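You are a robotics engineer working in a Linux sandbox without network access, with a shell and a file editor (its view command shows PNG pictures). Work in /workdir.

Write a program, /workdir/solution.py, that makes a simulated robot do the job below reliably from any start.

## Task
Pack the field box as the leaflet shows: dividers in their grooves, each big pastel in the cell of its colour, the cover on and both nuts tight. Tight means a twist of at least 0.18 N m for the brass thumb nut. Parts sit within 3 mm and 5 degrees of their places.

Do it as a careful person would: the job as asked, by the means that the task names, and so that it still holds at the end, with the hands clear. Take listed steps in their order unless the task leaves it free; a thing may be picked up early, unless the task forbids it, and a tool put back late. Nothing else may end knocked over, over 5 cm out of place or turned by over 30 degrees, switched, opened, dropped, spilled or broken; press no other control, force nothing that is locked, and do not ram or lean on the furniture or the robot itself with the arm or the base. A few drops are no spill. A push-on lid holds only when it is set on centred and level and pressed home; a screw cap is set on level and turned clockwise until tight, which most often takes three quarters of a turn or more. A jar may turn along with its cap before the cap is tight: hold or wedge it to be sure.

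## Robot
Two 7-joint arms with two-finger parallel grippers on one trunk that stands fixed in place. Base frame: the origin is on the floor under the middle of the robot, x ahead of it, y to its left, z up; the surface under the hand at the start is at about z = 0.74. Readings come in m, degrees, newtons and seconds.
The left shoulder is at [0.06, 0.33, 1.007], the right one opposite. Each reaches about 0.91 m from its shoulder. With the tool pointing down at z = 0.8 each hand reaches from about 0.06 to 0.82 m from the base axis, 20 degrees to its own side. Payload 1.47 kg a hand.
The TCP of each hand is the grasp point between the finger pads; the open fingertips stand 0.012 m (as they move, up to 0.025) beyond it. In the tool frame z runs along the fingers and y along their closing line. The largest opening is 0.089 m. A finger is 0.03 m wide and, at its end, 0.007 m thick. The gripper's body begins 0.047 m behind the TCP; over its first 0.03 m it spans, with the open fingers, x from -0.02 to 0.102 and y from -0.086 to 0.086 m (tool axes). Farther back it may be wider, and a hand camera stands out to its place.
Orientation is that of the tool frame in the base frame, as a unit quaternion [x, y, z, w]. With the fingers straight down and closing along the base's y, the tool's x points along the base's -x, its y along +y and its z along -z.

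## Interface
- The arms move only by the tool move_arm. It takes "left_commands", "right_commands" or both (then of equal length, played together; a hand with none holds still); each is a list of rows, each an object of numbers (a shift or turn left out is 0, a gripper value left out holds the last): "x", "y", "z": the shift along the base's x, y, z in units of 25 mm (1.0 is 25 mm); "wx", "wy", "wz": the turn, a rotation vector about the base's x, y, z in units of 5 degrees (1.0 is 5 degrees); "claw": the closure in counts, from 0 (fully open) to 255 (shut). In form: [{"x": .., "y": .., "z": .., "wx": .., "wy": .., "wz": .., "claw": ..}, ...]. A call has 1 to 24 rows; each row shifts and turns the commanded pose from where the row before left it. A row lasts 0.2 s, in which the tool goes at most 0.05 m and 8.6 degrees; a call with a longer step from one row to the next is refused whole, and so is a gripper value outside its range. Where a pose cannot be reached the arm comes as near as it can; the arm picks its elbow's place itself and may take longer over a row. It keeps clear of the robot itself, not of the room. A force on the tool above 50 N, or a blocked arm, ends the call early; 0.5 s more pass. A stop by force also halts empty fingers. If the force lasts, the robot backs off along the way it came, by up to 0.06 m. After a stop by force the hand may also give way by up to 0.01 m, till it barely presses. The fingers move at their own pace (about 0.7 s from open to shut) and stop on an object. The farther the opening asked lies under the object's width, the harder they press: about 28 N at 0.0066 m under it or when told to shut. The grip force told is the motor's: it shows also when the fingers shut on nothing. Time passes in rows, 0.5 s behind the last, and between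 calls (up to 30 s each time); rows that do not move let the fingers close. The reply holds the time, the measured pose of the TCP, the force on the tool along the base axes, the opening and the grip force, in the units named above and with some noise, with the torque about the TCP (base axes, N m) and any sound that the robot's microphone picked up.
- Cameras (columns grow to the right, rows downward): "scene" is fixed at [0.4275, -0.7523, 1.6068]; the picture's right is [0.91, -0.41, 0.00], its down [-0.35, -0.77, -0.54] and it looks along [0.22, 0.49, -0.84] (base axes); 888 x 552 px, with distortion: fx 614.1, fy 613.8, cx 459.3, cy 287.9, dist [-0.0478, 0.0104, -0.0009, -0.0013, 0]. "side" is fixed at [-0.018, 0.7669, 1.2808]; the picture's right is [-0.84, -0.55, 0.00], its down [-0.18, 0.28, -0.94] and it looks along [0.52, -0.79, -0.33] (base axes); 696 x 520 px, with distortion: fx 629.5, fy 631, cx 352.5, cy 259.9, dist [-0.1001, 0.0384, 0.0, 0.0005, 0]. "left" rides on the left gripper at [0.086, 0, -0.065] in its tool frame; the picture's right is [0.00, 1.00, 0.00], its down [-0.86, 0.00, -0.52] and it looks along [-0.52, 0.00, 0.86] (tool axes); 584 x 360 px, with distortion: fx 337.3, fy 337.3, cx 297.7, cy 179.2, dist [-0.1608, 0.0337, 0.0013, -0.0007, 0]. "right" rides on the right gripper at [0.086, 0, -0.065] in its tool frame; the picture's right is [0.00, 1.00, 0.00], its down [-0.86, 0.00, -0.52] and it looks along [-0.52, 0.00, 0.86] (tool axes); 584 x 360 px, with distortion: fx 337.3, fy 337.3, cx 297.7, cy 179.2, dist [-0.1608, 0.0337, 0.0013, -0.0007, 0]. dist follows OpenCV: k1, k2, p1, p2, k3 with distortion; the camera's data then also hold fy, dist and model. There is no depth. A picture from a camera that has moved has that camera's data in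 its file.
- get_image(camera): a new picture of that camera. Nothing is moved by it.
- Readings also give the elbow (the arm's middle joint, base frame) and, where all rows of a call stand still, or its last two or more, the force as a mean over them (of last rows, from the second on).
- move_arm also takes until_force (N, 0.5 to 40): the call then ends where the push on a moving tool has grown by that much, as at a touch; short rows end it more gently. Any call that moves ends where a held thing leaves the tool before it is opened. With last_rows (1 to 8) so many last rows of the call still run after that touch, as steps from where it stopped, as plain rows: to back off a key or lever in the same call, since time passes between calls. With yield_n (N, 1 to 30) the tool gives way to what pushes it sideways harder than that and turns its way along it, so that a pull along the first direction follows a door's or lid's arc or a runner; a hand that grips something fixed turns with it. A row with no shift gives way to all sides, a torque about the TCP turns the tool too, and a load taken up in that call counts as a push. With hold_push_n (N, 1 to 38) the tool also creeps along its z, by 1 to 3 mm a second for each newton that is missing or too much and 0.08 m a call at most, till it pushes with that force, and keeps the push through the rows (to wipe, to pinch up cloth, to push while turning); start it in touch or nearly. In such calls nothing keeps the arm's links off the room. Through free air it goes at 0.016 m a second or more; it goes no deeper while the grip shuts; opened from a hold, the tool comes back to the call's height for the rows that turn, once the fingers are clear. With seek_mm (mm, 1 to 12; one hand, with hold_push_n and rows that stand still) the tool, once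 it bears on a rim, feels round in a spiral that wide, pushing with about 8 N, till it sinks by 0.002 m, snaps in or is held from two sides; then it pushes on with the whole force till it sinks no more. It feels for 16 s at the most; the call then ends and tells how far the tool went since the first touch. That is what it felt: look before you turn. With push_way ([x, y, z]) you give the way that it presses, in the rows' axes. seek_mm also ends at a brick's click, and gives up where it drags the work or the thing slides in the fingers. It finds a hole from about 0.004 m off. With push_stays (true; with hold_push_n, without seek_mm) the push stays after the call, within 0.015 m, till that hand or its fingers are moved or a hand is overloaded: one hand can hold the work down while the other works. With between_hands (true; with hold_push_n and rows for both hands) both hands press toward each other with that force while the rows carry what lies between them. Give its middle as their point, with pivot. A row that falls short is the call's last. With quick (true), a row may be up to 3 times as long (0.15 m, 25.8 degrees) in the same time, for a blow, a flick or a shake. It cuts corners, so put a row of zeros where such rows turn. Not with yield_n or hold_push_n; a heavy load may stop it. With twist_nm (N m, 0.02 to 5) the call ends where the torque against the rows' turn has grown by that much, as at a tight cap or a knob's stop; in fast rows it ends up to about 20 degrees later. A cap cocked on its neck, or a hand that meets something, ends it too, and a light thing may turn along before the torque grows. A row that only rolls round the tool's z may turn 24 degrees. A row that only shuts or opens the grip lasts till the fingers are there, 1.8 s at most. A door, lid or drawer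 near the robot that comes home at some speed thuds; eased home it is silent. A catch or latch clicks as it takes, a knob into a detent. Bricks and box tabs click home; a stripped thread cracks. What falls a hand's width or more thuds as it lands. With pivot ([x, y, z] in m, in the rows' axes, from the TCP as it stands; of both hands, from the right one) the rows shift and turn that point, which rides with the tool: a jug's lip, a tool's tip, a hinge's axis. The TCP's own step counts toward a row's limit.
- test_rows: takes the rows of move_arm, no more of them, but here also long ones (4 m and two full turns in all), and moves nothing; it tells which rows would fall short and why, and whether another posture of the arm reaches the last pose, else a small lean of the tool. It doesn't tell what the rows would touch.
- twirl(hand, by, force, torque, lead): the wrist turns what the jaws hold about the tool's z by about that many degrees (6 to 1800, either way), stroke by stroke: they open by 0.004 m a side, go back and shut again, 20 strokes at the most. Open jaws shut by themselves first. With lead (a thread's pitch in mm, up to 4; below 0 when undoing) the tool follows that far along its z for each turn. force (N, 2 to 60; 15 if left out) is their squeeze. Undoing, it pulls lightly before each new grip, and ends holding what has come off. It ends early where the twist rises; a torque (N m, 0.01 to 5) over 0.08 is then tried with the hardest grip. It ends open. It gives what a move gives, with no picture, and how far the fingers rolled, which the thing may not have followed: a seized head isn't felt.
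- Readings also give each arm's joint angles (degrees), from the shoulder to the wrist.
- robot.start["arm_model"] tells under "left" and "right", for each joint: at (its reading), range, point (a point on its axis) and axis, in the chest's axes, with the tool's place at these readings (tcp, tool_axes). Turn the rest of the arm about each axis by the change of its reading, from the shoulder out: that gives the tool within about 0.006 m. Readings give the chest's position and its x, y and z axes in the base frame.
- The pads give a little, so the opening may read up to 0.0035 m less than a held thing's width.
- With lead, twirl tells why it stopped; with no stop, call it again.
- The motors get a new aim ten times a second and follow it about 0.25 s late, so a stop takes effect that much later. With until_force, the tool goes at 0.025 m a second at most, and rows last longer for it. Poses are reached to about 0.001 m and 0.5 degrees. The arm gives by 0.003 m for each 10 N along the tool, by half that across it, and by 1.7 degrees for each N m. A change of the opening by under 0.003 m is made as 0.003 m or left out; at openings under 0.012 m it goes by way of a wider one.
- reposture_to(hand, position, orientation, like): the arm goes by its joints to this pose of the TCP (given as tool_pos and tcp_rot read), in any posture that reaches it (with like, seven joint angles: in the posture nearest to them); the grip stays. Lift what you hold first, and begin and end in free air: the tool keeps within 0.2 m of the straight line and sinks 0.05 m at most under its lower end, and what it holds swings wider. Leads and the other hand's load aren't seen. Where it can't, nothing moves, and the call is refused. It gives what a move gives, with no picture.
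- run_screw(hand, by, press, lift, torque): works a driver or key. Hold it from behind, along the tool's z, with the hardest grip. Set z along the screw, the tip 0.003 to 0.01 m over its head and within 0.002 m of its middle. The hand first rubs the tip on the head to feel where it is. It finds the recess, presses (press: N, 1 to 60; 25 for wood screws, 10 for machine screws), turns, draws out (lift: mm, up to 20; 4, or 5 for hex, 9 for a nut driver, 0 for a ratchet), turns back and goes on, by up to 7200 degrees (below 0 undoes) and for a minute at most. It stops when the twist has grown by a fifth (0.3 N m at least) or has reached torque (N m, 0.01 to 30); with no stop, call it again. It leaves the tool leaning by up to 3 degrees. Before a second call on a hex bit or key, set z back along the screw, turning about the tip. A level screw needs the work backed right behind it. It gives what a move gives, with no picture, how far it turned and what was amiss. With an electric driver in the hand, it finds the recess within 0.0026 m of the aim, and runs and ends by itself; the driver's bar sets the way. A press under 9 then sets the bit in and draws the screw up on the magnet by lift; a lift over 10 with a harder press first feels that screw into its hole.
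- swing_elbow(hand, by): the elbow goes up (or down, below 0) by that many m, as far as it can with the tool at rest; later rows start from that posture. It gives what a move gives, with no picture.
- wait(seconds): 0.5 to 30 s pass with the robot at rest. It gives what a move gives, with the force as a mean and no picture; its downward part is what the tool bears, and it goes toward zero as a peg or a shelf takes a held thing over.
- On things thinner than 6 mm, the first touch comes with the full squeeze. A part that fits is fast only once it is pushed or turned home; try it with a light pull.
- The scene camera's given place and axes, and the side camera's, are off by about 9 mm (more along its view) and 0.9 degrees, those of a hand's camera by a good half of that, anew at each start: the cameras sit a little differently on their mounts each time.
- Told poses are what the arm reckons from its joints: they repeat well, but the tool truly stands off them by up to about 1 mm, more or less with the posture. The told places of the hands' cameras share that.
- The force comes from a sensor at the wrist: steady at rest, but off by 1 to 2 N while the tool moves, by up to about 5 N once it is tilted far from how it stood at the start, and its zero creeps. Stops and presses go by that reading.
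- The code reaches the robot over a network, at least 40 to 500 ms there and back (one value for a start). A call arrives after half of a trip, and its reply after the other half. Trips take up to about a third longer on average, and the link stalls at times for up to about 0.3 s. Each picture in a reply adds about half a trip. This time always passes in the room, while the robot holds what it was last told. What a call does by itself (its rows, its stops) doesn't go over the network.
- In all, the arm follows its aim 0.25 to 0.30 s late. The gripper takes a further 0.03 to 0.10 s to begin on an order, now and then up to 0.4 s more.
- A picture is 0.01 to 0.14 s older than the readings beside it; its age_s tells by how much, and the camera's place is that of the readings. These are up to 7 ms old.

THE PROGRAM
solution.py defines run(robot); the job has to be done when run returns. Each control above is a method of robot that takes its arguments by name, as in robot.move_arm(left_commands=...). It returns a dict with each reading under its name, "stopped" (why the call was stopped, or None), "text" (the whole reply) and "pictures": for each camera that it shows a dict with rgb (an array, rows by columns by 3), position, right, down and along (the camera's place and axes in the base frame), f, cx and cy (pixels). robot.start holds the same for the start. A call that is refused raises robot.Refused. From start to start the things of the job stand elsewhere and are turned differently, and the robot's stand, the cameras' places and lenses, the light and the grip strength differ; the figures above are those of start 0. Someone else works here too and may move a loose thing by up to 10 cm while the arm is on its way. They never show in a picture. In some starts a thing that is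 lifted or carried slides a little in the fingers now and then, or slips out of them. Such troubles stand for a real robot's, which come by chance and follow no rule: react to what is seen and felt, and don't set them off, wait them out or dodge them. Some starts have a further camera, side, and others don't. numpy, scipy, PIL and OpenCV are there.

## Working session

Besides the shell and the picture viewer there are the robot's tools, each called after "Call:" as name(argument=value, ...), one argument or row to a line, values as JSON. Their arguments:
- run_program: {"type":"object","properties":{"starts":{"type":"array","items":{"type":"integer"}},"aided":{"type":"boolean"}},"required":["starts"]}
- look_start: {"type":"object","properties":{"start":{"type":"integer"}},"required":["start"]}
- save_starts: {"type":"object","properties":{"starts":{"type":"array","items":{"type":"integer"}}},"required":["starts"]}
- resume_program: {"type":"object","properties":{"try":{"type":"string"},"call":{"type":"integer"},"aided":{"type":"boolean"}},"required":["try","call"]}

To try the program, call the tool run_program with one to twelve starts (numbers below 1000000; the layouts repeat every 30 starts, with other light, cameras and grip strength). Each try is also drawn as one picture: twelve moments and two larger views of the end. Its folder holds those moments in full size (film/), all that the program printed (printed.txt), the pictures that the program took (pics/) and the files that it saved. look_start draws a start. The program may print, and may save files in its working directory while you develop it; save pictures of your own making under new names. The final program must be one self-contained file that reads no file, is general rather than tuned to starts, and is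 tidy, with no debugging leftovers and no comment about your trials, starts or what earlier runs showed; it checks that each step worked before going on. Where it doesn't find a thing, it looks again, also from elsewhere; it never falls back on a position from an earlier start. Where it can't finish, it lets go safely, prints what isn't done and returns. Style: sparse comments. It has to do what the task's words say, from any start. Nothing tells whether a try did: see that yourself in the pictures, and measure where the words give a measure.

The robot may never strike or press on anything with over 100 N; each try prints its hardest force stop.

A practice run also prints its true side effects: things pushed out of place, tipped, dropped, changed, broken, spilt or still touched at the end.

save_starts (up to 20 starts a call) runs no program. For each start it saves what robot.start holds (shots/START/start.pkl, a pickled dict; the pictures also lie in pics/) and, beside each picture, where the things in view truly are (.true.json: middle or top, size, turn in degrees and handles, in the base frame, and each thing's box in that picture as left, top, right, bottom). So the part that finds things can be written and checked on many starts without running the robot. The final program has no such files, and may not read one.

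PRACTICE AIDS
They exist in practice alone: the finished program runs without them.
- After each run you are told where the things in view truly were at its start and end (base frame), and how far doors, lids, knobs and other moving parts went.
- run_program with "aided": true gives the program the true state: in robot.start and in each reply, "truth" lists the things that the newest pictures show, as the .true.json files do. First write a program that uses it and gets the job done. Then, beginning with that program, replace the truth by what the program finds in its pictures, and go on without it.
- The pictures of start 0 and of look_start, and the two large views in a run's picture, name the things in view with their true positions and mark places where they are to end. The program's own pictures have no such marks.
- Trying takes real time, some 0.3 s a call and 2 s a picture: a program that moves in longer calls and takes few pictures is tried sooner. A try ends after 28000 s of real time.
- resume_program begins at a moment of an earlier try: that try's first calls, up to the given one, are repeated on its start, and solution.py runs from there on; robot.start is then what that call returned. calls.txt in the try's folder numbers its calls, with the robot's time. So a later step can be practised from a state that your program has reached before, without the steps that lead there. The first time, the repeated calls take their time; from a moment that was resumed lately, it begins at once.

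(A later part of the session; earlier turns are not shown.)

```bash
cd /workdir; sed -n 1,340p src/g_job.py
```

```text
# ---------------------------------------------------------------- the job

PARKED = np.array([0.35, 0.4, 1.0])
HANDOVER = frame((0.57, -0.05, 0.94), spin(Z, -90))


def spiral(count):
    """Offsets to try one after another, about a millimetre apart and the smallest first."""
    steps = np.arange(count)
    return MM * np.sqrt(steps)[:, None] * np.c_[np.cos(2.4 * steps), np.sin(2.4 * steps), 0 * steps]


class Job:
    def __init__(self, robot):
        self.robot, self.arm, self.helper = robot, Arm(robot, "right"), Arm(robot, "left")
        self.mount, self.light, self.box, self.box_lost = MOUNT, (128.0, 1.0), None, False
        self.load, self.held, self.missed = None, None, []
        self.long = [Divider("long divider", frame(turn=spin(Z, 90)), (-74.5, 0), 88.8, (-44, 0, 44), 0, 60)]
        self.shorts = [Divider("short divider", frame(y * MM * Y), (30, -90.5), 72.6, (0,), -25, 50) for y in (44, 0, -44)]
        self.pastels = [Pastel(colour, None) for colour in PAINTS]
        self.cover = Cover("cover", frame(6 * MM * Z))
        self.nuts = [Nut("nut", frame((0, y * MM, 13.5 * MM))) for y in (-100, 100)]
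        self.dividers = self.long + self.shorts
        self.parts = [self.cover, *self.pastels, *self.dividers, *self.nuts]

    # ---- moving and looking

    @property
    def safe_height(self):
        if self.box is None:
            return 0.95
        tops = [apply(T, grid_on(bounds, (2, 2, 2)))[:, 2].max() for T, bounds in self.solids(self.load and self.load[0])]
        return max(self.box[2, 3] + 66 * MM, max(tops) + 34 * MM)

    def go(self, T, width=None):
        """Travels to a pose over the top of everything."""
        height = self.safe_height
        if self.arm.T[2, 3] < height - 3 * MM:
            self.arm.rise(height - self.arm.T[2, 3], 15 * MM)
        over = shifted(T, max(height - T[2, 3], 0) * Z)
        self.arm.move(over, width)
        if over[2, 3] > T[2, 3] + MM:
            self.arm.move(T, step=15 * MM)

    def unfold(self):
        """Brings the right arm into its elbow-up posture, high over the table."""
        self.arm.rise(max(0.95 - self.arm.T[2, 3], 0), 30 * MM)
        self.arm.posture(frame((0.58, -0.25, 0.98), attitude(0)), (9, 12, 0, 100, 0, 65, 9))

    def view(self):
        picture = self.robot.get_image(camera="right")["pictures"]["right"]
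        return View(picture, self.arm.width, self.mount, self.light)

    def look(self, point, distance, yaw, lean, aside=0.0):
        T = outlook(np.asarray(point, float), distance, yaw, lean, aside)
        self.go(shifted(T, max(self.safe_height - T[2, 3], 0) * Z), OPEN)
        return self.view()

    def overview(self, x, ys):
        return [self.look((x, y, 0.74), 0.42, 0, 31) for y in ys]

    def stereo(self, T, lean=12):
        """Two views of a pose, one from each side of its x axis."""
        side = azimuth(T[:3, 3])
        yaw = side + wrapped(heading(T[:3, 1] if abs(T[2, 0]) > 0.9 else np.cross(Z, T[:3, 0])) - 90 - side, 180)
        return [self.look(T[:3, 3], 0.185, yaw, lean, aside) for aside in (-0.07, 0.07)]

    # ---- the box

    def find_box(self, views, centre, radius):
        found = []
        for view in views:
            level = view.image.mean(2)
            dark = np.clip(2.2 - 2.4 * level / np.percentile(level, 65), 0, 1).astype(np.float32)
            found += scan([view], [dark], centre, radius, (0.16, 0.22), np.arange(-45, 46, 3), border=12 * MM)
        T, score = best(found)
        if score < 0.3:
            raise Trouble("the box is not in sight")
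        guesses = [T @ frame((x * MM, y * MM, 0)) for x in (-10, 0, 10) for y in (-24, -12, 0, 12, 24)]
        return best(fit(views, BOX, guess, spread((10, 10, 4), (0.01, 0.01, 4)), (12, 8, 5, 3)) for guess in guesses)[0]

    def settle_in(self, x, ys):
        """Finds the box, calibrates the hand camera on it and reads the colours of its cells."""
        wide = self.overview(x, ys)
        self.mount = mount_from_fingers(wide)
        for view in wide:
            view.mount = self.mount
        self.box = self.find_box(wide, np.array([x, np.mean(ys), 0.784]), 0.4)
        close = [self.look(self.box[:3, 3], 0.23, 0, 28)]
        self.box = self.find_box(close, self.box[:3, 3], 0.06)
        close += [self.look(self.box[:3, 3], 0.2, yaw, lean) for yaw, lean in ((80, 15), (135, 10), (0, 5), (-90, 15), (-125, 15))]
        self.mount, self.box, agreement = calibrate(wide + close, self.box)
        if agreement < 0.78:
            raise Trouble("the box does not look as it should")

        def colours(views, bounds):
            points = apply(self.box, grid_on(bounds, (30, 30, 2)))
            return np.concatenate([view.colours(points) for view in views])

        white = np.median(colours(wide, block((-210, -95), (-370, 370), (-33, -33))), 0)
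        table = np.median(tint_of(colours(wide, block((-300, -225), (-370, 370), (-44, -44))) / white), 0)
        self.light = white, np.clip(TABLE_TINT / np.linalg.norm(table), 0.7, 1.5)
        smudges = []
        for cell in CELLS:
            tints = self.light[1] * tint_of(colours(close[:1], slab(14, 7, (-25, -25)) + cell) / white)
            smudges.append(tints.mean(0))
        misfit = np.linalg.norm(np.array([PAINTS[p.colour] for p in self.pastels])[:, None] - 1.3 * np.array(smudges), axis=2)
        for pastel, cell in zip(self.pastels, linear_sum_assignment(misfit ** 2)[1]):
            pastel.target = frame(CELLS[cell] + (FLOOR + pastel.rise) * Z)
        self.pastels.sort(key=lambda pastel: tuple(-pastel.target[:2, 3]))
        for view in wide:
            view.light = self.light
        self.sight_all(wide)

    def refit_box(self, views, covers=()):
        box, agreement = fit(views, BOX, self.box, spread((3, 3, 0.5), (0.001, 0.001, 1)), (7, 4, 2.5, 2.5), covers=covers)
        self.box_lost = agreement < 0.4
        if self.box_lost:
            raise Trouble("the box is not where it was")
        self.box = box

    def refind_box(self):
        views = [self.look(self.box[:3, 3], 0.3, 0, 25, aside) for aside in (-0.08, 0.08)]
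        self.box = self.find_box(views, self.box[:3, 3], 0.13)
        self.refit_box(self.stereo(self.box))

    def ground(self, points):
        return np.array([self.box[2, 3] + (FLOOR if within(self.box, BATTENS, point) else
                                           BOARD if within(self.box, PACKING_BOARD, point) else TABLE) for point in points])

    def solids(self, skip=None):
        solids = [(self.box, bounds) for bounds in (PACKING_BOARD, BATTENS, CRADLES, *WALLS, *STUDS)]
        solids += [(part.home, part.stand) for part in self.dividers if part.home is not None]
        return solids + [solid for part in self.parts if part is not skip for solid in part.solids()]

    def covers(self, skip):
        """What can hide a part."""
        return ([(self.box, WALLS)] + [(part.pose, part.bulk) for part in self.dividers if part.done and part is not skip]
                + [(part.home, part.battens) for part in self.dividers if part.home is not None and isinstance(skip, Divider)])

    # ---- finding the parts

    def taken(self, part, place):
        """Whether what shows at this place is something else."""
        local = apply(inverse(self.box), place)
        if local[0] > PACKING_BOARD[1, 0] + 30 * MM:
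            return True
        solids = [(other.pose, other.bulk[-1]) for other in self.parts if other is not part and other.pose is not None]
        if part.strayed is not None:
            return any((np.abs(apply(inverse(T), place) - bounds.mean(0)) < np.ptp(bounds, axis=0) / 2 + 2 * MM).all()
                       for T, bounds in solids)
        solids += [(other.home, other.stand) for other in self.dividers if other is not part and other.home is not None]
        return within(self.box, BATTENS, place, -5 * MM) or any(within(*solid, place, 4 * MM) for solid in solids)

    def sunken(self, part, T):
        points = apply(T, part.shape.points[::5])
        return any(z < (BOARD if within(self.box, BOARD_TOP, point) else TABLE) - 5 * MM
                   for point, z in zip(points, points[:, 2] - self.box[2, 3]))

    def unexplained(self, part, view):
        """The mask of a divider's wood with the table and the known wooden things dimmed."""
        known = [solid for other in [self.cover, *self.dividers] if other is not part for solid in other.solids()]
        known += [(other.home, other.stand) for other in self.dividers if other.home is not None]
        new = view.covered([(self.box, BOARD_TOP)]) * (1 - view.covered(known))
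        return part.masks([view])[0] * (0.3 + 0.7 * new)

    def candidates(self, part, views, centre, radius):
        """Rough poses where something like the part shows, the likeliest first."""
        masks, sweeps = part.masks(views), []
        if part.strayed is None:
            sweeps = [([view], [mask], BOARD) for view, mask in zip(views, masks)]
        elif isinstance(part, Divider):
            masks = [self.unexplained(part, view) for view in views]
        found = []
        for seen, images, height in sweeps or [(views, masks, height * MM) for height in range(-52, 34, 11)]:
            found += scan(seen, images, np.r_[centre[:2], self.box[2, 3] + height + part.rise], radius, part.size, part.yaws, 8)
        return [(T, score) for T, score in ranked(found) if not self.taken(part, T[:3, 3])]

    def sight(self, part, views, centre, radius):
        """Seeks the part near a place and measures its pose; tells whether it is there."""
        strayed = part.strayed is not None
        measure = functools.partial(part.tumbled, covers=self.covers(part)) if strayed else part.measure
        results, tried, least = [], [], 0.15 if strayed else 0.3
        for T, score in self.candidates(part, views, centre, radius):
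            if score < least or len(tried) == 4 + 4 * strayed:
                break
            if strayed and any(apart(T, other) < 15 * MM for other in tried):
                continue
            tried.append(T)
            T, agreement = measure(views, T, self.ground)
            if agreement > part.least and not self.taken(part, apply(T, part.bulk[-1].mean(0))) and not self.sunken(part, T):
                results.append((T, score * agreement ** 4))
                least = max(least, 0.8 * score * agreement)
        if not results:
            return False
        part.pose = best(results)[0]
        if isinstance(part, Divider) and not strayed:
            part.home = part.pose
        return True

    def sight_all(self, views):
        for part in self.parts:
            if part.pose is None and part.strayed is None:
                self.sight(part, views, apply(self.box, (-0.1, 0, 0)), 0.5)

    def search(self, part, attempt):
        """Seeks a part round where it was lost, or all over the table."""
        x, y = self.box[:2, 3]
        if part.strayed is not None and attempt % 2 == 0:
            centre = np.r_[part.strayed[:2], self.box[2, 3] + BOARD]
            views = [self.look(centre, 0.27, yaw + 20 * attempt, 15, aside) for yaw, aside in ((0, -0.08), (0, 0.08), (-70, 0))]
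            return self.sight(part, views, centre, 0.17)
        near, ys = ((0.1, (-0.3, 0, 0.27)), (0.2, (0.2, -0.1, -0.4)), (0.04, (-0.4, -0.15, 0.15)))[attempt % 3]
        views = self.overview(x - near, y + np.array(ys))
        self.sight_all(views)
        if part.pose is None:
            part.strayed = self.box[:3, 3] if part.strayed is None else part.strayed
            self.sight(part, views, apply(self.box, (-0.1, 0, 0)), 0.5)

    def locate(self, part):
        """Measures the part from close by, seeking it from afar when it is not where it was."""
        attempts = itertools.count()
        for _ in range(7):
            if part.pose is None:
                self.search(part, next(attempts))
            if part.pose is None:
                continue
            before = part.pose
            views = self.stereo(before)
            if not self.sight(part, views, before[:3, 3], 0.03) and not self.sight(part, views, before[:3, 3], 0.13):
                part.pose = None
            elif apart(before, part.pose) < 20 * MM:
                for other in self.pastels + self.nuts:
                    if other is not part and not other.done and other.pose is not None and apart(other.pose, part.pose) < 85 * MM:
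                        self.sight(other, views, other.pose[:3, 3], 0.03)
                return
        raise Trouble("it is not in sight")

    def check(self, part, views, leniency=1.0):
        """Measures whether the part sits at its place."""
        target = self.box @ part.target
        T, agreement = part.at(views, target, covers=self.covers(part))
        part.pose, part.strayed = T if agreement > 0.45 else None, target[:3, 3]
        off = np.abs(untwist(inverse(target) @ T)) / part.slack
        part.done = agreement > 0.45 and max(np.hypot(*off[:2]), *off[2:]) < leniency

    def into_box(self, T):
        """Two views from straight over a row of cells."""
        views = self.stereo(shifted(T, -22 * MM * X), 24)
        self.refit_box(views)
        return views

    def review(self):
        """Looks over all that is in the box once more."""
        if self.box_lost:
            self.refind_box()
        for x in (36 * MM, -36 * MM):
            views = self.into_box(self.box @ frame(x * X))
            for part in [pastel for pastel in self.pastels if pastel.target[0, 3] * x > 0] + self.dividers * (x > 0):
                self.check(part, views, 1.4)
        for part in self.dividers:
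            if not part.done:
                self.check(part, self.stereo(self.box @ part.target), 1.4)

    def near_place(self, part):
        return part.pose is not None and apart(part.pose, self.box @ part.target) < 12 * MM

    # ---- taking a part

    def goals(self, part, tool):
        """The poses of the part at its place that a hand holding it like this can reach."""
        poses = [turned(self.box @ part.target, flip) for flip in part.flips]
        return [T for T in poses if reachable(T @ tool) and reachable(shifted(T @ tool, 25 * MM * Z))]

    def goal(self, part, tool):
        poses = self.goals(part, tool) or [turned(self.box @ part.target, flip) for flip in part.flips]
        return min(poses, key=lambda T: abs(swivel(T @ tool) + 20))

    def choose(self, part):
        """The best grasp that has room; one that can't go to the part's place serves to lay it out."""
        near = [(T, bounds) for T, bounds in self.solids(part) if within(T, bounds, part.pose[:3, 3], 0.2)]
        relief, options = Relief(self.box, near), []
        for pose, way in part.grasps():
            T = pose @ way.tool
            if T[2, 2] < -0.4:
                misses = sum(np.abs((T - missed)[:3] / (0.15, 0.15, 0.15, 7 * MM)).max() < 1 for missed in self.missed)
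                options.append((way.cost + abs(swivel(T)) / 300 + 1.5 * misses, T, way))
        fallback = None
        for cost, T, way in sorted(options, key=lambda option: option[0]):
            if fallback and cost > fallback[0] + 4:
                break
            if not (reachable(T) and reachable(T @ frame(-50 * MM * Z))):
                continue
            if relief.room(T, way.opening, way.width) < 0.8 * MM - way.further / 2:
                continue
            if way.final and self.goals(part, way.tool):
                return T, way
            fallback = fallback or (cost, T, way._replace(final=False))
        if not fallback:
            raise Trouble("the fingers have no room round it")
        return fallback[1:]

    def reach_for(self, T, way):
        """Feels the last stretch to a grasp."""
        arm = self.arm
        arm.feel(T @ frame(-8 * MM * Z), 6, 5 * MM)
        if arm.feel(T @ frame(way.further * Z), 3, 1.5 * MM):
            if apart(arm.T, T) > 3.5 * MM:
                raise Trouble("the fingers met something")
            arm.rise(MM)

    def seize(self, part, way, T):
        arm = self.arm
        arm.seize(way.width)
        self.load, self.held = (part, way), part.gripped(inverse(arm.T) @ T @ inverse(way.tool), way)

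    def grasp_point(self):
        """Where the fingertips are in the frame of the held part."""
        return apply(inverse(self.held), tip(self.arm.width) * Z)

    def take(self, part):
        T, way = self.choose(part)
        self.missed.append(T)
        self.go(T @ frame(-50 * MM * Z), way.opening)
        view = self.view()
        seen, agreement = part.follow([view], part.pose, spread(3, 1), (10, 6, 4, 2.5), covers=self.covers(part))
        ray = unit((part.pose - view.camera)[:3, 3])
        if agreement < 0.35 or np.linalg.norm(np.cross((seen - part.pose)[:3, 3], ray)) > 3 * MM:
            raise Trouble("it has moved")
        self.reach_for(T, way)
        self.seize(part, way, T)
        self.missed = []

    def cell_of(self, part):
        """The pose at the middle of the cell that a pastel lies in, if any."""
        place = apply(inverse(self.box), part.pose[:3, 3])
        for cell in CELLS:
            if isinstance(part, Pastel) and (np.abs(place - cell) < (8 * MM, 14 * MM, 1)).all() and place[2] < -11 * MM:
```

```bash
cd /workdir; sed -n 340,660p src/g_job.py
```

```text
            if isinstance(part, Pastel) and (np.abs(place - cell) < (8 * MM, 14 * MM, 1)).all() and place[2] < -11 * MM:
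                return self.box @ frame((place[0], cell[1], FLOOR + part.rise))
        return None

    def straddle(self, part, pose):
        """Sinks the fingers on both sides of a pastel in a cell; one that lies against a wall is drawn to the middle."""
        arm = self.arm
        way = max(part.pinches, key=lambda way: reachable(pose @ way.tool) + 2 * bool(self.goals(part, way.tool)))
        T = pose @ way.tool
        self.go(shifted(T, 15 * MM * Z), 18 * MM)
        arm.steer(shifted(T, 15 * MM * Z), [tip(way.width) * Z], 0.4 * MM)
        arm.lower(T[2, 3] + 8 * MM, 2.5, 2 * MM)
        for squeeze in (17, 15, 13, 12, 12):
            arm.grip(way.opening)
            arm.lower(T[2, 3] - 2 * MM, 2.5)
            if arm.T[2, 3] < T[2, 3] + 1.5 * MM:
                break
            arm.grip(squeeze * MM)
        return way, T

    def nudge(self, part, pose):
        """Pinches a pastel in its own cell and shifts it to the middle, a bit beyond since it tends to roll back."""
        arm, target = self.arm, self.box @ part.target
        x, y, *_, yaw = untwist(inverse(target) @ turned(part.pose, 180 * (part.pose[0, 0] < 0)))
        way, _ = self.straddle(part, pose)
        arm.grip(17.5 * MM)
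        beyond = np.clip(y / 2, -MM, MM) * (abs(y) < 3.5 * MM)
        T = target @ twist((-x, -beyond, MM, 0, 0, -np.clip(yaw, -0.05, 0.05))) @ inverse(target) @ arm.T
        arm.move(T, step=MM)
        arm.steer(T, [tip(way.width) * Z], 0.4 * MM)
        arm.grip(24 * MM)
        arm.rise(28 * MM, 7 * MM)
        self.check(part, self.into_box(target), min(1 + 0.1 * part.nudges, 1.3))
        part.nudges += 1

    def stand_up(self, part):
        """Rights a divider: the left hand takes its end, rolls it upright and hands it back."""
        arm, helper, way = self.arm, self.helper, part.holds[2]
        if self.grasp_point()[0] < -20 * MM:
            self.held = turned(self.held, 180)
        offered = min((rolled(HANDOVER, roll) for roll in (0, 90, 180, 270)), key=lambda T: (T @ inverse(self.held))[2, 2])
        by_end = max((turned(part.by_end.tool, flip) for flip in (0, 180)), key=lambda tool: (offered @ tool)[:3, 0] @ (X - Z))
        end = offered @ by_end
        helper.posture(end @ frame(-70 * MM * Z), (-68, 95, 81, 122, -3, 35, -6 - 90 * end[2, 0]))
        helper.grip(part.by_end.opening)
        self.go(offered @ inverse(self.held))
        if helper.feel(end, 5, 5 * MM):
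            raise Trouble("the left hand met it")
        helper.seize(part.by_end.width)
        self.release(40 * MM, 60 * MM)
        helper.move(HANDOVER @ by_end)
        T = helper.T @ inverse(by_end) @ way.tool
        arm.move(T @ frame(-50 * MM * Z), way.opening)
        self.reach_for(T, way)
        self.seize(part, way, T)
        self.park_helper()

    def park_helper(self):
        helper = self.helper
        helper.grip(30 * MM)
        helper.move(helper.T @ frame(-70 * MM * Z), step=15 * MM)
        helper.posture(frame(PARKED, attitude(0)), (-14, -10, 0, 110, 0, 70, -14))

    def check_hold(self, part):
        """Measures how the part lies in the fingers now."""
        view = self.view()
        T, agreement = part.in_hand(view, view.tool @ self.held)
        if agreement < 0.25:
            raise Trouble("it does not lie in the fingers as it should")
        self.held = inverse(view.tool) @ T
        return view, [(T, part.bulk)]

    def release(self, opening, back=28 * MM):
        part, _ = self.load
        part.pose, self.load = self.arm.T @ self.held, None
        self.arm.grip(opening)
        self.arm.move(self.arm.T @ frame(-back * Z), step=7 * MM)

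    def lay_out(self):
        """Sets the held part down on a free spot of the board, as level as the hand allows."""
        part, way = self.load
        relief = Relief(self.box, self.solids(part))
        spots = apply(self.box, grid_on(block((-188, -98), (-330, 330), (-33, -33)), (10, 45, 2))[::2])
        spots = spots[relief.heights(spots, 38 * MM) < spots[:, 2] + MM]
        spots = sorted(spots, key=lambda spot: np.linalg.norm(spot - self.arm.T[:3, 3]))
        level = Rotation.from_matrix(part.levelling(self.arm.T @ self.held)).as_rotvec(degrees=True)
        turns = [spin(level, share) @ self.arm.T[:3, :3] for share in np.linspace(1, 0, 2 + int(np.linalg.norm(level) / 4))]
        turns = [turn for turn in turns if turn[2, 0] > -0.52 and turn[2, 2] < -0.5]
        for turn, spot, yaw in itertools.product(turns, spots[::2], (90, -90, 60, -60, 0, 120, -120)):
            turn = spin(Z, yaw + 90 - heading(turn[:, 1])) @ turn
            T = frame(spot - turn @ self.held[:3, 3], turn)
            points = apply(T @ self.held, part.shape.points)
            T[2, 3] += spot[2] - points[:, 2].min()
            if relief.heights(points, 20 * MM).max() > spot[2] + MM or not reachable(T) or not reachable(shifted(T, 70 * MM * Z)):
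                continue
            room = relief.room(T, way.opening, way.width)
            if room > -6 * MM:
                T = shifted(T, max(-room, 0) * Z)
                self.go(shifted(T, 12 * MM * Z))
                self.arm.feel(shifted(T, -4 * MM * Z))
                part.strayed = spot
                return self.release(way.opening)
        raise Trouble("there is no free spot to set it down")

    def put_back(self):
        """Returns the held part to where it came from."""
        part, way = self.load
        pose = part.home if isinstance(part, Divider) and way.final and part.home is not None else part.pose
        T = min((turned(pose, flip) @ inverse(self.held) for flip in (0, 180)), key=lambda T: abs(swivel(T)))
        self.go(shifted(T, 25 * MM * Z))
        self.arm.feel(shifted(T, -2 * MM * Z))
        part.strayed = None if pose is getattr(part, "home", None) else pose[:3, 3]
        self.release(way.opening)

    # ---- putting the parts in place

    def hover(self, part, way, height):
        """Brings the part over its place and looks at both."""
        self.go(shifted(self.goal(part, way.tool) @ inverse(self.held), height * Z))
        view, covers = self.check_hold(part)
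        if isinstance(part, (Divider, Pastel)):
            self.refit_box([view], covers)
        return view, covers

    def sink(self, part, way, entry, slack, offsets):
        """Lowers the part to its place. Where it rubs, the aim gives way; where it meets a rim, the next offset is tried."""
        arm, offsets = self.arm, list(offsets)
        goal, free = self.goal(part, way.tool) @ inverse(self.held), arm.weigh()
        for _ in range(len(offsets) + 8):
            aim = shifted(goal, goal[:3, :3] @ offsets[0] * (1, 1, 0))
            T = shifted(aim, (entry + 2 * MM) * Z)
            arm.move(T, step=3 * MM)
            arm.steer(T, apply(self.held, part.guides), 0.3 * MM)
            if not arm.lower(T[2, 3] - 5 * MM, 2, 0.9 * MM) and arm.weigh()[2] < free[2] + 0.8:
                arm.lower(goal[2, 3] - 5 * MM, 3)
                height = arm.T[2, 3] - goal[2, 3]
                if height < slack:
                    return True
                if height < entry - 3 * MM:
                    goal, entry, offsets = aim, height, list(spiral(8) * 0.3)
            push = (arm.weigh() - free) * (1, 1, 0)
            if np.linalg.norm(push) > 0.8:
                goal = shifted(goal, 0.5 * MM * unit(push))
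            else:
                del offsets[0]
            arm.rise(4 * MM, 2 * MM)
            if not offsets:
                break
        return False

    def square(self, part, way):
        """Presses the divider down on a wall of the box, which levels it and tells how deep it is held."""
        T = self.goal(part, way.tool) @ inverse(self.held)
        T = frame(apply(self.box, np.r_[part.rest, 0]) * (1, 1, 0) + (T[2, 3] + 25 * MM) * Z, T[:3, :3])
        self.go(shifted(T, 14 * MM * Z))
        if not self.arm.lower(T[2, 3] - 18 * MM, 12, 2 * MM) or self.arm.T[2, 3] < T[2, 3] - 5 * MM:
            raise Trouble("it does not lie in the fingers as it should")
        pose = self.arm.T @ self.held
        self.held = inverse(self.arm.T) @ frame(np.r_[pose[:2, 3], self.box[2, 3] + 25 * MM], part.levelling(pose) @ pose[:3, :3])

    def put_divider(self, part, way):
        offsets = spiral(17) * (0.5, 0.25, 0)
        for further in np.split(offsets[1:], 4):
            self.square(part, way)
            self.hover(part, way, 33 * MM)
            if not 18 * MM < self.grasp_point()[0] < 50 * MM:
                raise Trouble("it has slid in the fingers")
            if self.sink(part, way, 25 * MM, 8 * MM, [offsets[0], *further]):
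                self.arm.lower(self.arm.T[2, 3] - 9 * MM, 8)
                self.release(14 * MM)
                views = self.stereo(self.box @ part.target)
                self.refit_box(views)
                return self.check(part, views)
        raise Trouble("it does not go in")

    def put_pastel(self, part, way):
        """The fingers don't reach the cell's floor, so it falls the last bit."""
        arm = self.arm
        self.hover(part, way, 38 * MM)
        T = self.goal(part, way.tool) @ inverse(self.held)
        ribs = np.concatenate([grid_on(bounds, (2, 2, 2)) for bounds in hand_blocks(way.width)[1::3]])
        T[2, 3] += self.box[2, 3] - MM - apply(T, ribs)[:, 2].min()
        arm.move(shifted(T, 22 * MM * Z), step=4 * MM)
        arm.steer(shifted(T, 22 * MM * Z), [self.held[:3, 3]], 0.5 * MM)
        if arm.feel(T, 3, 1.5 * MM) and apart(arm.T, T) > 5 * MM:
            raise Trouble("it does not go into its cell")
        self.release(25.5 * MM)
        self.check(part, self.into_box(self.box @ part.target))

    def put_cover(self, part, way):
        self.hover(part, way, 28 * MM)
        if not self.sink(part, way, 19 * MM, 6 * MM, spiral(16) * 0.5):
            raise Trouble("it does not go on")
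        self.release(OPEN)
        self.check(part, self.stereo(self.box @ part.target))

    def put_nut(self, part, way):
        view, covers = self.hover(part, way, 36 * MM)
        stud, _ = fit([view], STUD, self.box @ part.target, spread((1, 1, 0.01), 0.001), (8, 5, 3, 2.5), covers=covers)
        part.target = inverse(self.box) @ stud
        if not self.sink(part, way, 13 * MM, 11 * MM, spiral(9) * 0.5):
            raise Trouble("it does not go on its stud")
        self.release(way.opening, 0)
        self.tighten(part, 6 * MM)

    def tighten(self, part, height):
        """Turns a nut down from that height until it is tight, setting the hand straight every second turn."""
        arm, way = self.arm, part.turning
        T = self.goal(part, way.tool) @ way.tool
        for turns in range(0, 12, 2):
            arm.move(shifted(T, max(height - turns * MM, MM) * Z), way.opening, 3 * MM)
            stopped = arm.call("twirl", hand="right", by=720, torque=0.25, lead=1.0)
            if stopped:
                break
        arm.grip(way.opening)
        arm.rise(28 * MM, 7 * MM)
        self.check(part, self.stereo(self.box @ part.target))
        part.done = part.done and "torque" in (stopped or "")

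    def retighten(self, part):
        """Backs off a nut that sits on its stud, which frees one that is cocked, and turns it down again."""
        way = part.turning
        height = np.clip(part.pose[2, 3] - (self.box @ part.target)[2, 3], MM, 8 * MM)
        T = shifted(self.goal(part, way.tool) @ way.tool, height * Z)
        self.go(T @ frame(-25 * MM * Z), way.opening)
        self.reach_for(T, way)
        self.arm.call("twirl", hand="right", by=-450, lead=-1.0)
        self.tighten(part, min(height + MM, 6 * MM))

    # ---- the course of the work

    def advance(self, part, put):
        """One go at bringing a part to its place, or to where it can be taken better."""
        if self.arm.contorted():
            self.unfold()
        if self.box_lost:
            self.refind_box()
        if not self.near_place(part):
            self.locate(part)
        if isinstance(part, Nut) and self.near_place(part):
            return self.retighten(part)
        cell = self.cell_of(part)
        if cell is None:
            self.take(part)
        elif self.near_place(part):
            return self.nudge(part, cell)
        else:
            self.seize(part, *self.straddle(part, cell))
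        self.arm.rise(14 * MM, 4 * MM)
        if isinstance(part, Divider) and not self.load[1].final:
            self.stand_up(part)
        return put(*self.load) if self.load[1].final else self.lay_out()

    def recover(self, part):
        """Sets down what the hands still hold and gets them clear."""
        arm, handing_over = self.arm, self.helper.T[2, 2] > -0.5
        upright_divider = isinstance(part, Divider) and self.load and self.load[1].final
        for set_down in [self.put_back] if upright_divider or part is self.cover else [self.lay_out, self.put_back]:
            if arm.holding:
                with contextlib.suppress(Trouble):
                    set_down()
        if self.load:
            part.pose, part.strayed, self.load = None, (arm.T @ self.held)[:3, 3], None
        elif part.pose is not None and (handing_over or self.near_place(part)):
            part.pose, part.strayed = None, part.pose[:3, 3]
        if arm.holding:
            arm.grip(arm.width + 8 * MM)
        arm.rise(max(self.safe_height - arm.T[2, 3], 0))
        if handing_over:
            self.park_helper()

    def pack(self, parts, put):
        """Works on each of the parts until it is seen at its place; tells whether all are."""
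        for _, part, _ in itertools.product(range(2), parts, range(6)):
            if not part.done:
                try:
                    self.advance(part, put)
                except Trouble as trouble:
                    print(f"{part.name}: {trouble}")
                    with contextlib.suppress(Trouble):
                        self.recover(part)
        return all(part.done for part in parts)

    def prepare(self):
        for x, ys in ((0.63, (-0.55, -0.25, 0.05)), (0.68, (0.0, -0.2, -0.45)), (0.57, (-0.5, -0.2, 0.1))):
            try:
                self.helper.move(frame(PARKED, self.helper.T[:3, :3]))
                self.unfold()
                return self.settle_in(x, ys)
            except Trouble as trouble:
                print(f"box: {trouble}")
                self.box = None
        raise Trouble("the box was not found")

    def fill(self):
        stages = (self.long, self.put_divider), (self.shorts, self.put_divider), (self.pastels, self.put_pastel)
        for _ in range(3):
            if not all(self.pack(*stage) for stage in stages):
                return False
            with contextlib.suppress(Trouble):
                self.review()
                if all(part.done for parts, _ in stages for part in parts):
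                    return True
        return all(self.pack(*stage) for stage in stages)

    def work(self):
        self.prepare()
        if self.fill() and self.pack([self.cover], self.put_cover):
            self.pack(self.nuts, self.put_nut)


def run(robot):
    job = Job(robot)
    try:
        job.work()
    except Trouble as trouble:
        print(trouble)
    undone = [part.name for part in job.parts if not part.done]
    print("Not done: " + ", ".join(undone) if undone else "The field box is packed.")
```

```bash
cd /workdir; cat src/d_view.py; cat tmp/build.sh; cat tmp/rec.py; ls src tmp runs | head -150
```

```text
# ---------------------------------------------------------------- pictures and edge fitting

MOUNT = frame((0.08625, 0, -0.06381), np.array([[0, -0.85592, -0.51711], [1, 0, 0], [0, -0.51711, 0.85592]]))


# Each stuff's red-green and yellow-blue tint, with the grey board taken as white.
PAINTS = {"green": (-0.69, 0.57), "teal": (-0.91, -0.47), "blue": (-0.28, -1.16), "purple": (0.49, -0.53),
          "yellow": (0.25, 1.04), "orange": (0.92, 1.05), "red": (1.54, 0.79), "brown": (0.51, 0.50)}
TINTS = {**PAINTS, "brass": (0.35, 0.80), "wood": (0.28, 0.43), "dark wood": (0.32, 0.31), "grey": (0.0, 0.0),
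         "cloth": (-0.24, -0.47)}
TABLE_TINT = 0.46


def tint_of(rgb):
    r, g, b = np.moveaxis(rgb / (rgb.mean(-1, keepdims=True) + 0.015), -1, 0)
    return np.stack([r - g, (r + g) / 2 - b], -1)


def sample(image, uv):
    uv = np.asarray(uv, np.float32)
    flat = uv.reshape(len(uv), -1, 2)
    values = cv2.remap(image, flat, None, cv2.INTER_LINEAR, borderMode=cv2.BORDER_REPLICATE)
    return values.reshape(uv.shape[:-1] + image.shape[2:])


class View:
    """A picture of the hand camera with the pose it was taken from."""

    def __init__(self, picture, width, mount=MOUNT, light=(128.0, 1.0)):
        self.rgb = picture["rgb"].astype(np.float32)
        self.image = cv2.GaussianBlur(self.rgb, (0, 0), 0.7)
        axes = Rotation.from_matrix(np.c_[picture["right"], picture["down"], picture["along"]]).as_matrix()
        self.tool = frame(picture["position"], axes) @ inverse(MOUNT)
        self.focal = np.array([picture["f"], picture.get("fy", picture["f"])])
        self.centre = np.array([picture["cx"], picture["cy"]])
        self.dist = np.array(picture.get("dist", np.zeros(5)), float)
        self.width, self.mount, self.light = width, mount, light
        self.masks = {}

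    @property
    def camera(self):
        return self.tool @ self.mount

    def pixels(self, points):
        """Where points in the camera's frame show."""
        x, y = np.clip(np.moveaxis(points[..., :2] / np.maximum(points[..., 2:], MM), -1, 0), -2, 2)
        k1, k2, p1, p2, k3 = self.dist
        r = x * x + y * y
        g = 1 + r * (k1 + r * (k2 + r * k3))
        bent = [x * g + 2 * p1 * x * y + p2 * (r + 2 * x * x), y * g + p1 * (r + 2 * y * y) + 2 * p2 * x * y]
        return np.stack(bent, -1) * self.focal + self.centre

    def project(self, points):
        return self.pixels(apply(inverse(self.camera), points))

    def inside(self, uv, margin=2):
        return ((uv > margin) & (uv < np.array(self.rgb.shape[1::-1]) - 1 - margin)).all(-1)

    def shows(self, points, covers=(), margin=1.5 * MM):
        """Which points are in the picture, behind neither the fingers nor the covers (pose, blocks)."""
        ok = self.inside(self.project(points), 4)
        for T, blocks in [(self.tool, hand_blocks(self.width, margin)), *covers]:
            ok &= ~hidden(apply(inverse(T), self.camera[:3, 3]), apply(inverse(T), points), blocks)
        return ok

    def covered(self, solids):
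        """Where in the picture these blocks, each with its pose, would show."""
        mask = np.zeros(self.rgb.shape[:2], np.float32)
        for T, bounds in solids:
            cv2.fillConvexPoly(mask, cv2.convexHull(np.int32(self.project(apply(T, grid_on(bounds, (4, 4, 4)))))), 1)
        return mask

    def clear(self):
        """Where the picture shows the room and not the hand."""
        return np.pad(1 - self.covered((self.tool, bounds) for bounds in hand_blocks(self.width, 1.5 * MM))[1:-1, 1:-1], 1)

    def colours(self, points):
        return sample(self.image, self.project(points))[self.shows(points)]

    def tint(self):
        white, gain = self.light
        return gain * tint_of(cv2.GaussianBlur(self.rgb, (0, 0), 1.1) / white)

    def like(self, *stuffs, ignore=()):
        """For each pixel, from 0 to 1, how much nearer its tint is to these stuffs' than to any other's."""
        tint = self.tint()
        far = {name: np.hypot(tint[..., 0] - u, tint[..., 1] - v) for name, (u, v) in TINTS.items() if name not in ignore}
        own = np.min([far.pop(stuff) for stuff in stuffs], 0)
        other = np.min(list(far.values()), 0)
        return np.clip((other / (own + other) - 0.25) * 2, 0, 1).astype(np.float32)

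    def edges(self, shape, T, reach, covers=(), image=None, margin=1.5 * MM):
        """Seeks each visible piece of edge within `reach` pixels.

        Returns the pieces, how their pixel offsets change as they move, the offsets and their weights.
        With a one-channel image only steps that fall outwards across the outline count.
        """
        to_camera = inverse(self.camera) @ T
        points, halves, outward = shape.seen_from(inverse(to_camera)[:3, 3])
        ok = self.shows(apply(T, points), covers, margin)
        points, halves, outward = points[ok], halves[ok], outward[ok]
        if not len(points):
            return points, points, np.zeros(0), np.zeros(0)
        uv = self.pixels(apply(to_camera, points))
        slope = np.stack([self.pixels(apply(to_camera, points + 1e-5 * d)) - uv for d in np.eye(3)], 2) / 1e-5
        along = np.einsum("nij,nj->ni", slope, halves)
        normal = unit(along[:, ::-1] * (1, -1))
        normal[np.einsum("ni,nij,nj->n", normal, slope, outward) < 0] *= -1
        steps = np.arange(-reach - 1, reach + 1.1, 0.5)
        grid = (uv[:, None, None] + steps[:, None, None] * normal[:, None, None]
                + np.linspace(-0.7, 0.7, 5)[:, None] * along[:, None, None])
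        profile = sample(self.image if image is None else image, grid).mean(2)
        change = profile[:, :-2] - profile[:, 2:]
        if image is None:
            change = np.linalg.norm(change, axis=2)
            strength = change / (profile[:, 1:-1].mean(2) * 0.08 + 2)
        else:
            strength = change / 0.06
        left, mid, right = change[:, :-2], change[:, 1:-1], change[:, 2:]
        merit = ((mid > left) & (mid >= right)) * strength[:, 1:-1] * np.exp(-(steps[2:-2] / reach) ** 2)
        at = np.arange(len(uv)), merit.argmax(1)
        offset = steps[2:-2][at[1]] + 0.25 * (right[at] - left[at]) / np.maximum(2 * mid[at] - left[at] - right[at], 1e-6)
        weight = np.clip(strength[:, 1:-1][at] - 0.4, 0, 1) * (merit[at] > 0)
        length = np.minimum(np.linalg.norm(along, axis=1) / 2, 1)
        return points, np.einsum("ni,nij->nj", normal, slope), np.where(weight > 0, offset, 99), weight * length


def scan(views, images, centre, radius, size, yaws, count=1, border=8 * MM):
    """The best level poses near the centre for an oblong that is bright in the images, with its contrast to its border."""
    extent = np.hypot(*size) / 2 + 1.5 * border
    pitch = max(1.5 * MM, (radius + extent) / 170)
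    ticks = np.arange(-radius - extent, radius + extent, pitch)
    grid = centre + ticks[:, None, None] * X + ticks[:, None] * Y
    plan = valid = 0
    for view, image in zip(views, images):
        uv = view.project(grid)
        clear = sample(view.clear(), uv)
        plan, valid = plan + sample(image, uv) * clear, valid + clear
    plan, valid = plan / np.maximum(valid, 1), np.minimum(valid, 1)
    reach = int(extent / pitch)
    u, v = np.mgrid[-reach:reach + 1, -reach:reach + 1] * pitch
    scores = []
    for yaw in np.radians(yaws):
        out = np.maximum(np.abs(u * np.cos(yaw) + v * np.sin(yaw)) - size[0] / 2,
                         np.abs(v * np.cos(yaw) - u * np.sin(yaw)) - size[1] / 2)
        means = []
        for part in (out <= 0, (out > 2 * MM) & (out < 2 * MM + border)):
            kernel = (part / part.sum()).astype(np.float32)
            total, seen = (cv2.filter2D(p, -1, kernel, borderType=cv2.BORDER_CONSTANT) for p in (plan, valid))
            means.append((total / np.maximum(seen, 0.05), seen))
        (inner, seen), (outer, _) = means
        scores.append((inner - outer) * np.clip(seen * 2.5 - 1.25, 0, 1))
    top, turn = np.max(scores, 0), np.argmax(scores, 0)
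    top[np.linalg.norm(grid - centre, axis=2) > radius] = -1
    found = []
    for _ in range(count):
        at = np.unravel_index(top.argmax(), top.shape)
        found.append((frame(grid[at], spin(Z, yaws[turn[at]])), float(top[at])))
        near = np.maximum(np.array(size) * 0.4, 20 * MM)
        top[(np.abs(apply(inverse(found[-1][0]), grid))[..., :2] < near).all(2)] = -1
    return found


def motion_rows(points, slopes):
    return np.c_[slopes, np.cross(points, slopes)]


def solve(rows, offsets, weights, drift, spread, scale):
    """A robust step that closes the offsets, held back by a prior of the given spread."""
    step = np.zeros(len(spread))
    for _ in range(4):
        w = weights / (1 + ((offsets - rows @ step) / scale) ** 2) ** 2 / scale ** 2
        step = np.linalg.solve(rows.T * w @ rows + np.diag(spread ** -2.0), rows.T * w @ offsets - drift / spread ** 2)
    return step


def spread(mm, degrees):
    return np.r_[np.broadcast_to(mm, 3) * MM, np.radians(np.broadcast_to(degrees, 3))]


def fit(views, shape, guess, prior, reaches=(8, 5, 3, 2.5, 2.5), images=None, **options):
    """Refines a pose on the edges in the views; returns it and the share of edges that agree.

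    With masks as images the outline may be wider or narrower all round.
    """
    T, images = guess, images or [None] * len(views)
    for reach in reaches:
        found = [view.edges(shape, T, reach, image=image, **options) for view, image in zip(views, images)]
        points, slopes, offsets, weights = map(np.concatenate, zip(*found))
        if len(points) < 8:
            return T, 0.0
        masked = np.repeat([image is not None for image in images], [len(f[0]) for f in found])
        rows = np.c_[motion_rows(points, slopes), masked]
        step = solve(rows, offsets, weights, np.r_[untwist(inverse(guess) @ T), 0], np.r_[prior, 1], reach * 0.35)
        T = T @ twist(step[:6])
    return T, float(np.mean(np.exp(-(offsets - rows @ step) ** 2 / 2) * (weights > 0)))


def ranked(fits):
    return sorted(fits, key=lambda f: -f[1])


def best(fits):
    return ranked(fits)[0]


def mount_rows(view, T, points, slopes):
    to_camera = inverse(view.camera) @ T
    return -motion_rows(apply(to_camera, points), slopes @ to_camera[:3, :3].T)


def mount_from_fingers(views):
    """A first estimate of how the camera sits on the hand, from where the open fingers show."""
    brightest = np.max([v.image.mean(2) for v in views], 0)
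    dark = cv2.GaussianBlur((brightest < 0.5 * np.median(brightest)).astype(np.float32), (0, 0), 1.5)
    view = copy.copy(views[0])
    for reach in (60, 40, 25, 12, 6, 4):
        points, slopes, offsets, weights = view.edges(FINGERS, view.tool, reach, image=dark, margin=-2 * MM)
        rows = mount_rows(view, view.tool, points, slopes)
        drift = untwist(inverse(MOUNT) @ view.mount)
        view.mount = view.mount @ twist(solve(rows, offsets, weights, drift, spread(10, 0.05), reach * 0.5))
    return view.mount


def calibrate(views, T):
    """Fits the camera's mount and the box together, on views from all round and on the open fingers."""
    guess, mount = T, views[0].mount
    prior = np.r_[spread(30, (0.01, 0.01, 10)), spread(15, 2)]
    fingers = copy.copy(views[0])
    fingers.image = np.median([v.image for v in views], 0).astype(np.float32)
    for reach in (10, 8, 6, 4, 3, 2.5, 2.5):
        points, slopes, offset, weight = fingers.edges(FINGERS, fingers.tool, reach, margin=-2 * MM)
        found = [(np.c_[np.zeros((len(points), 6)), mount_rows(fingers, fingers.tool, points, slopes)], offset, 4 * weight)]
        for view in views:
            points, slopes, offset, weight = view.edges(BOX, T, reach, margin=reach * MM)
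            found.append((np.c_[motion_rows(points, slopes), mount_rows(view, T, points, slopes)], offset, weight))
        rows, offsets, weights = map(np.concatenate, zip(*found))
        drift = np.r_[untwist(inverse(guess) @ T), untwist(inverse(MOUNT) @ mount)]
        step = solve(rows, offsets, weights, drift, prior, reach * 0.35)
        T, mount = T @ twist(step[:6]), mount @ twist(step[6:])
        for view in (*views, fingers):
            view.mount = mount
    return mount, T, float(np.mean(np.abs(offsets) < 1.5))
#!/bin/bash
# build.sh [dev options] | final
cd /workdir; cat src/[a-z]_*.py > tmp/core.py
if [ "$1" == final ]; then cp tmp/core.py solution.py; else (cat tmp/core.py; echo; echo "OPTS = dict($1)"; cat tmp/dev.py) > solution.py; fi
import sys,pickle,os
sys.path.insert(0,'/workdir/tmp')
os.system('cat /workdir/src/[a-z]_*.py > /workdir/tmp/core.py')
from core import *
import core
class Rec:
        s.r=pickle.load(open('/workdir/runs/%s/rec.pkl'%path,'rb')); s.events=s.r['events']; s.mount=s.r['mount']; s.light=s.r['light']; s.box=s.r['box']
    def view(s,i):
        v=s.r['views'][i]; p=dict(v['pic']); p['rgb']=cv2.imdecode(p['png'],1)
        w=View(p,v['width'],s.mount,s.light); w.truth=v['truth']; w.call=v['call']; w.age=p.get('age_s'); return w
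def F(T):
    v = untwist(T); return '[%s|%s]' % (' '.join('%5.1f' % x for x in v[:3] * 1e3), ' '.join('%5.1f' % x for x in np.degrees(v[3:])))
def O(T):
    return 'None' if T is None else '(%s y%.1f p%.1f t%.1f)' % (' '.join('%.1f' % x for x in T[:3, 3] * 1e3), heading(T[:3, 0]), 90 - angle(T[:3, 0], Z), angle(T[:3, 2], Z))
def drawn(view,items,scale=2,crop=None):
    im=cv2.resize(np.clip(view.rgb,0,255).astype(np.uint8),None,fx=scale,fy=scale,interpolation=cv2.INTER_CUBIC)
    for shape,T,col in items:
        pts,halves,_=shape.seen_from(apply(inverse(T),view.camera[:3,3]))
        ok=view.shows(apply(T,pts))
        for p,h in zip(pts[ok],halves[ok]):
            a,b=((view.project(apply(T,[p-h*.5,p+h*.5]))+.5)*scale-.5)
            cv2.line(im,tuple(np.int32(a*16)),tuple(np.int32(b*16)),col,1,cv2.LINE_AA,4)
    if crop: im=im[crop[1]*scale:crop[3]*scale,crop[0]*scale:crop[2]*scale]
    return im
def sheet(ims,cols,name):
    h=max(i.shape[0] for i in ims); w=max(i.shape[1] for i in ims)
    ims=[cv2.copyMakeBorder(i,0,h-i.shape[0],0,w-i.shape[1],cv2.BORDER_CONSTANT) for i in ims]
    while len(ims)%cols: ims.append(ims[0]*0)
    cv2.imwrite('/workdir/tmp/'+name,np.vstack([np.hstack(ims[i:i+cols]) for i in range(0,len(ims),cols)])[...,::-1])
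class Fake:
    start=pickle.load(open('/workdir/shots/0/start.pkl','rb')); Refused=KeyError
def job_of(R,state=None,box=None):
    j=Job(Fake()); j.mount,j.light,j.box=R.mount,R.light,R.box if box is None else box
    for p,q in zip(j.parts,state or []): p.__dict__.update(q)
    return j
def things(views):
    out={}
    for v in views:
        t=v.truth or []
        for x in t: out[(x['name'],tuple(np.round(x['centre'],2)))]=x
    return list(out.values())
def err(p,T,th):
    tr=[t for t in th if p.name in t['name'] and 'yaw' in t]
    if T is None or not tr: return None
    c=T[:3,3]+T[:3,2]*(-.0125 if 'div' in p.name else .0105 if 'cover' in p.name else 0)
    t=min(tr,key=lambda t:np.linalg.norm(t['centre']-c)); return (c-t['centre'])*1e3,t
runs:
003_start0
004_start0
005_start0
006_start0
007_start0
008_start0
009_start0
010_start12
010_start14
010_start16
010_start17
010_start2
010_start22
010_start23
010_start25
010_start28
010_start3
010_start6
010_start9
011_start0
011_start1
011_start10
011_start19
011_start23
011_start5
012_start1
012_start19
012_start2
012_start5
013_start5
014_start1
015_start1
016_start1
017_start1
018_start1
019_start1
019_start7
020_start3
020_start4
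021_start11
021_start12
021_start13
021_start14
021_start15
021_start16
021_start17
021_start18
021_start4
021_start6
021_start8
021_start9
022_start2
022_start6
022_start7
022_start8
023_start0
023_start10
023_start19
023_start5
024_start5
025_start5
026_start5
027_start11
027_start12
027_start13
027_start14
028_start14
029_start14
030_start14
031_start45
031_start46
031_start47
031_start48
031_start49
031_start50

src:
a_geo.py
b_arm.py
c_shapes.py
d_view.py
e_site.py
f_parts.py
g_job.py

tmp:
a.png
b.png
ba.py
base0.py
base1.py
build.sh
cal.pkl
collect.py
core.py
dev.py
ds.py
e1.py
e10.py
e11.py
e12.py
e2.py
e3.py
e4.py
e5.py
e6.py
e7.py
e8.py
e9.py
ed.py
fits.pkl
geo.py
he0.pkl
ik.py
m0.png
m1.png
m2.py
meas.py
mont.py
rec.py
show.py
src_v1
src_v2
src_v3
t1.py
t10.py
t11.py
t12.py
t13.py
t14.py
t2.py
t20.py
t21.py
t22.py
t3.py
t4.py
t5.py
t6.py
t7.py
t8.py
t9.py
truth.py
u1.py
u2.py
u3.py
u4.py
u5.py
u6.py
u7.py
```

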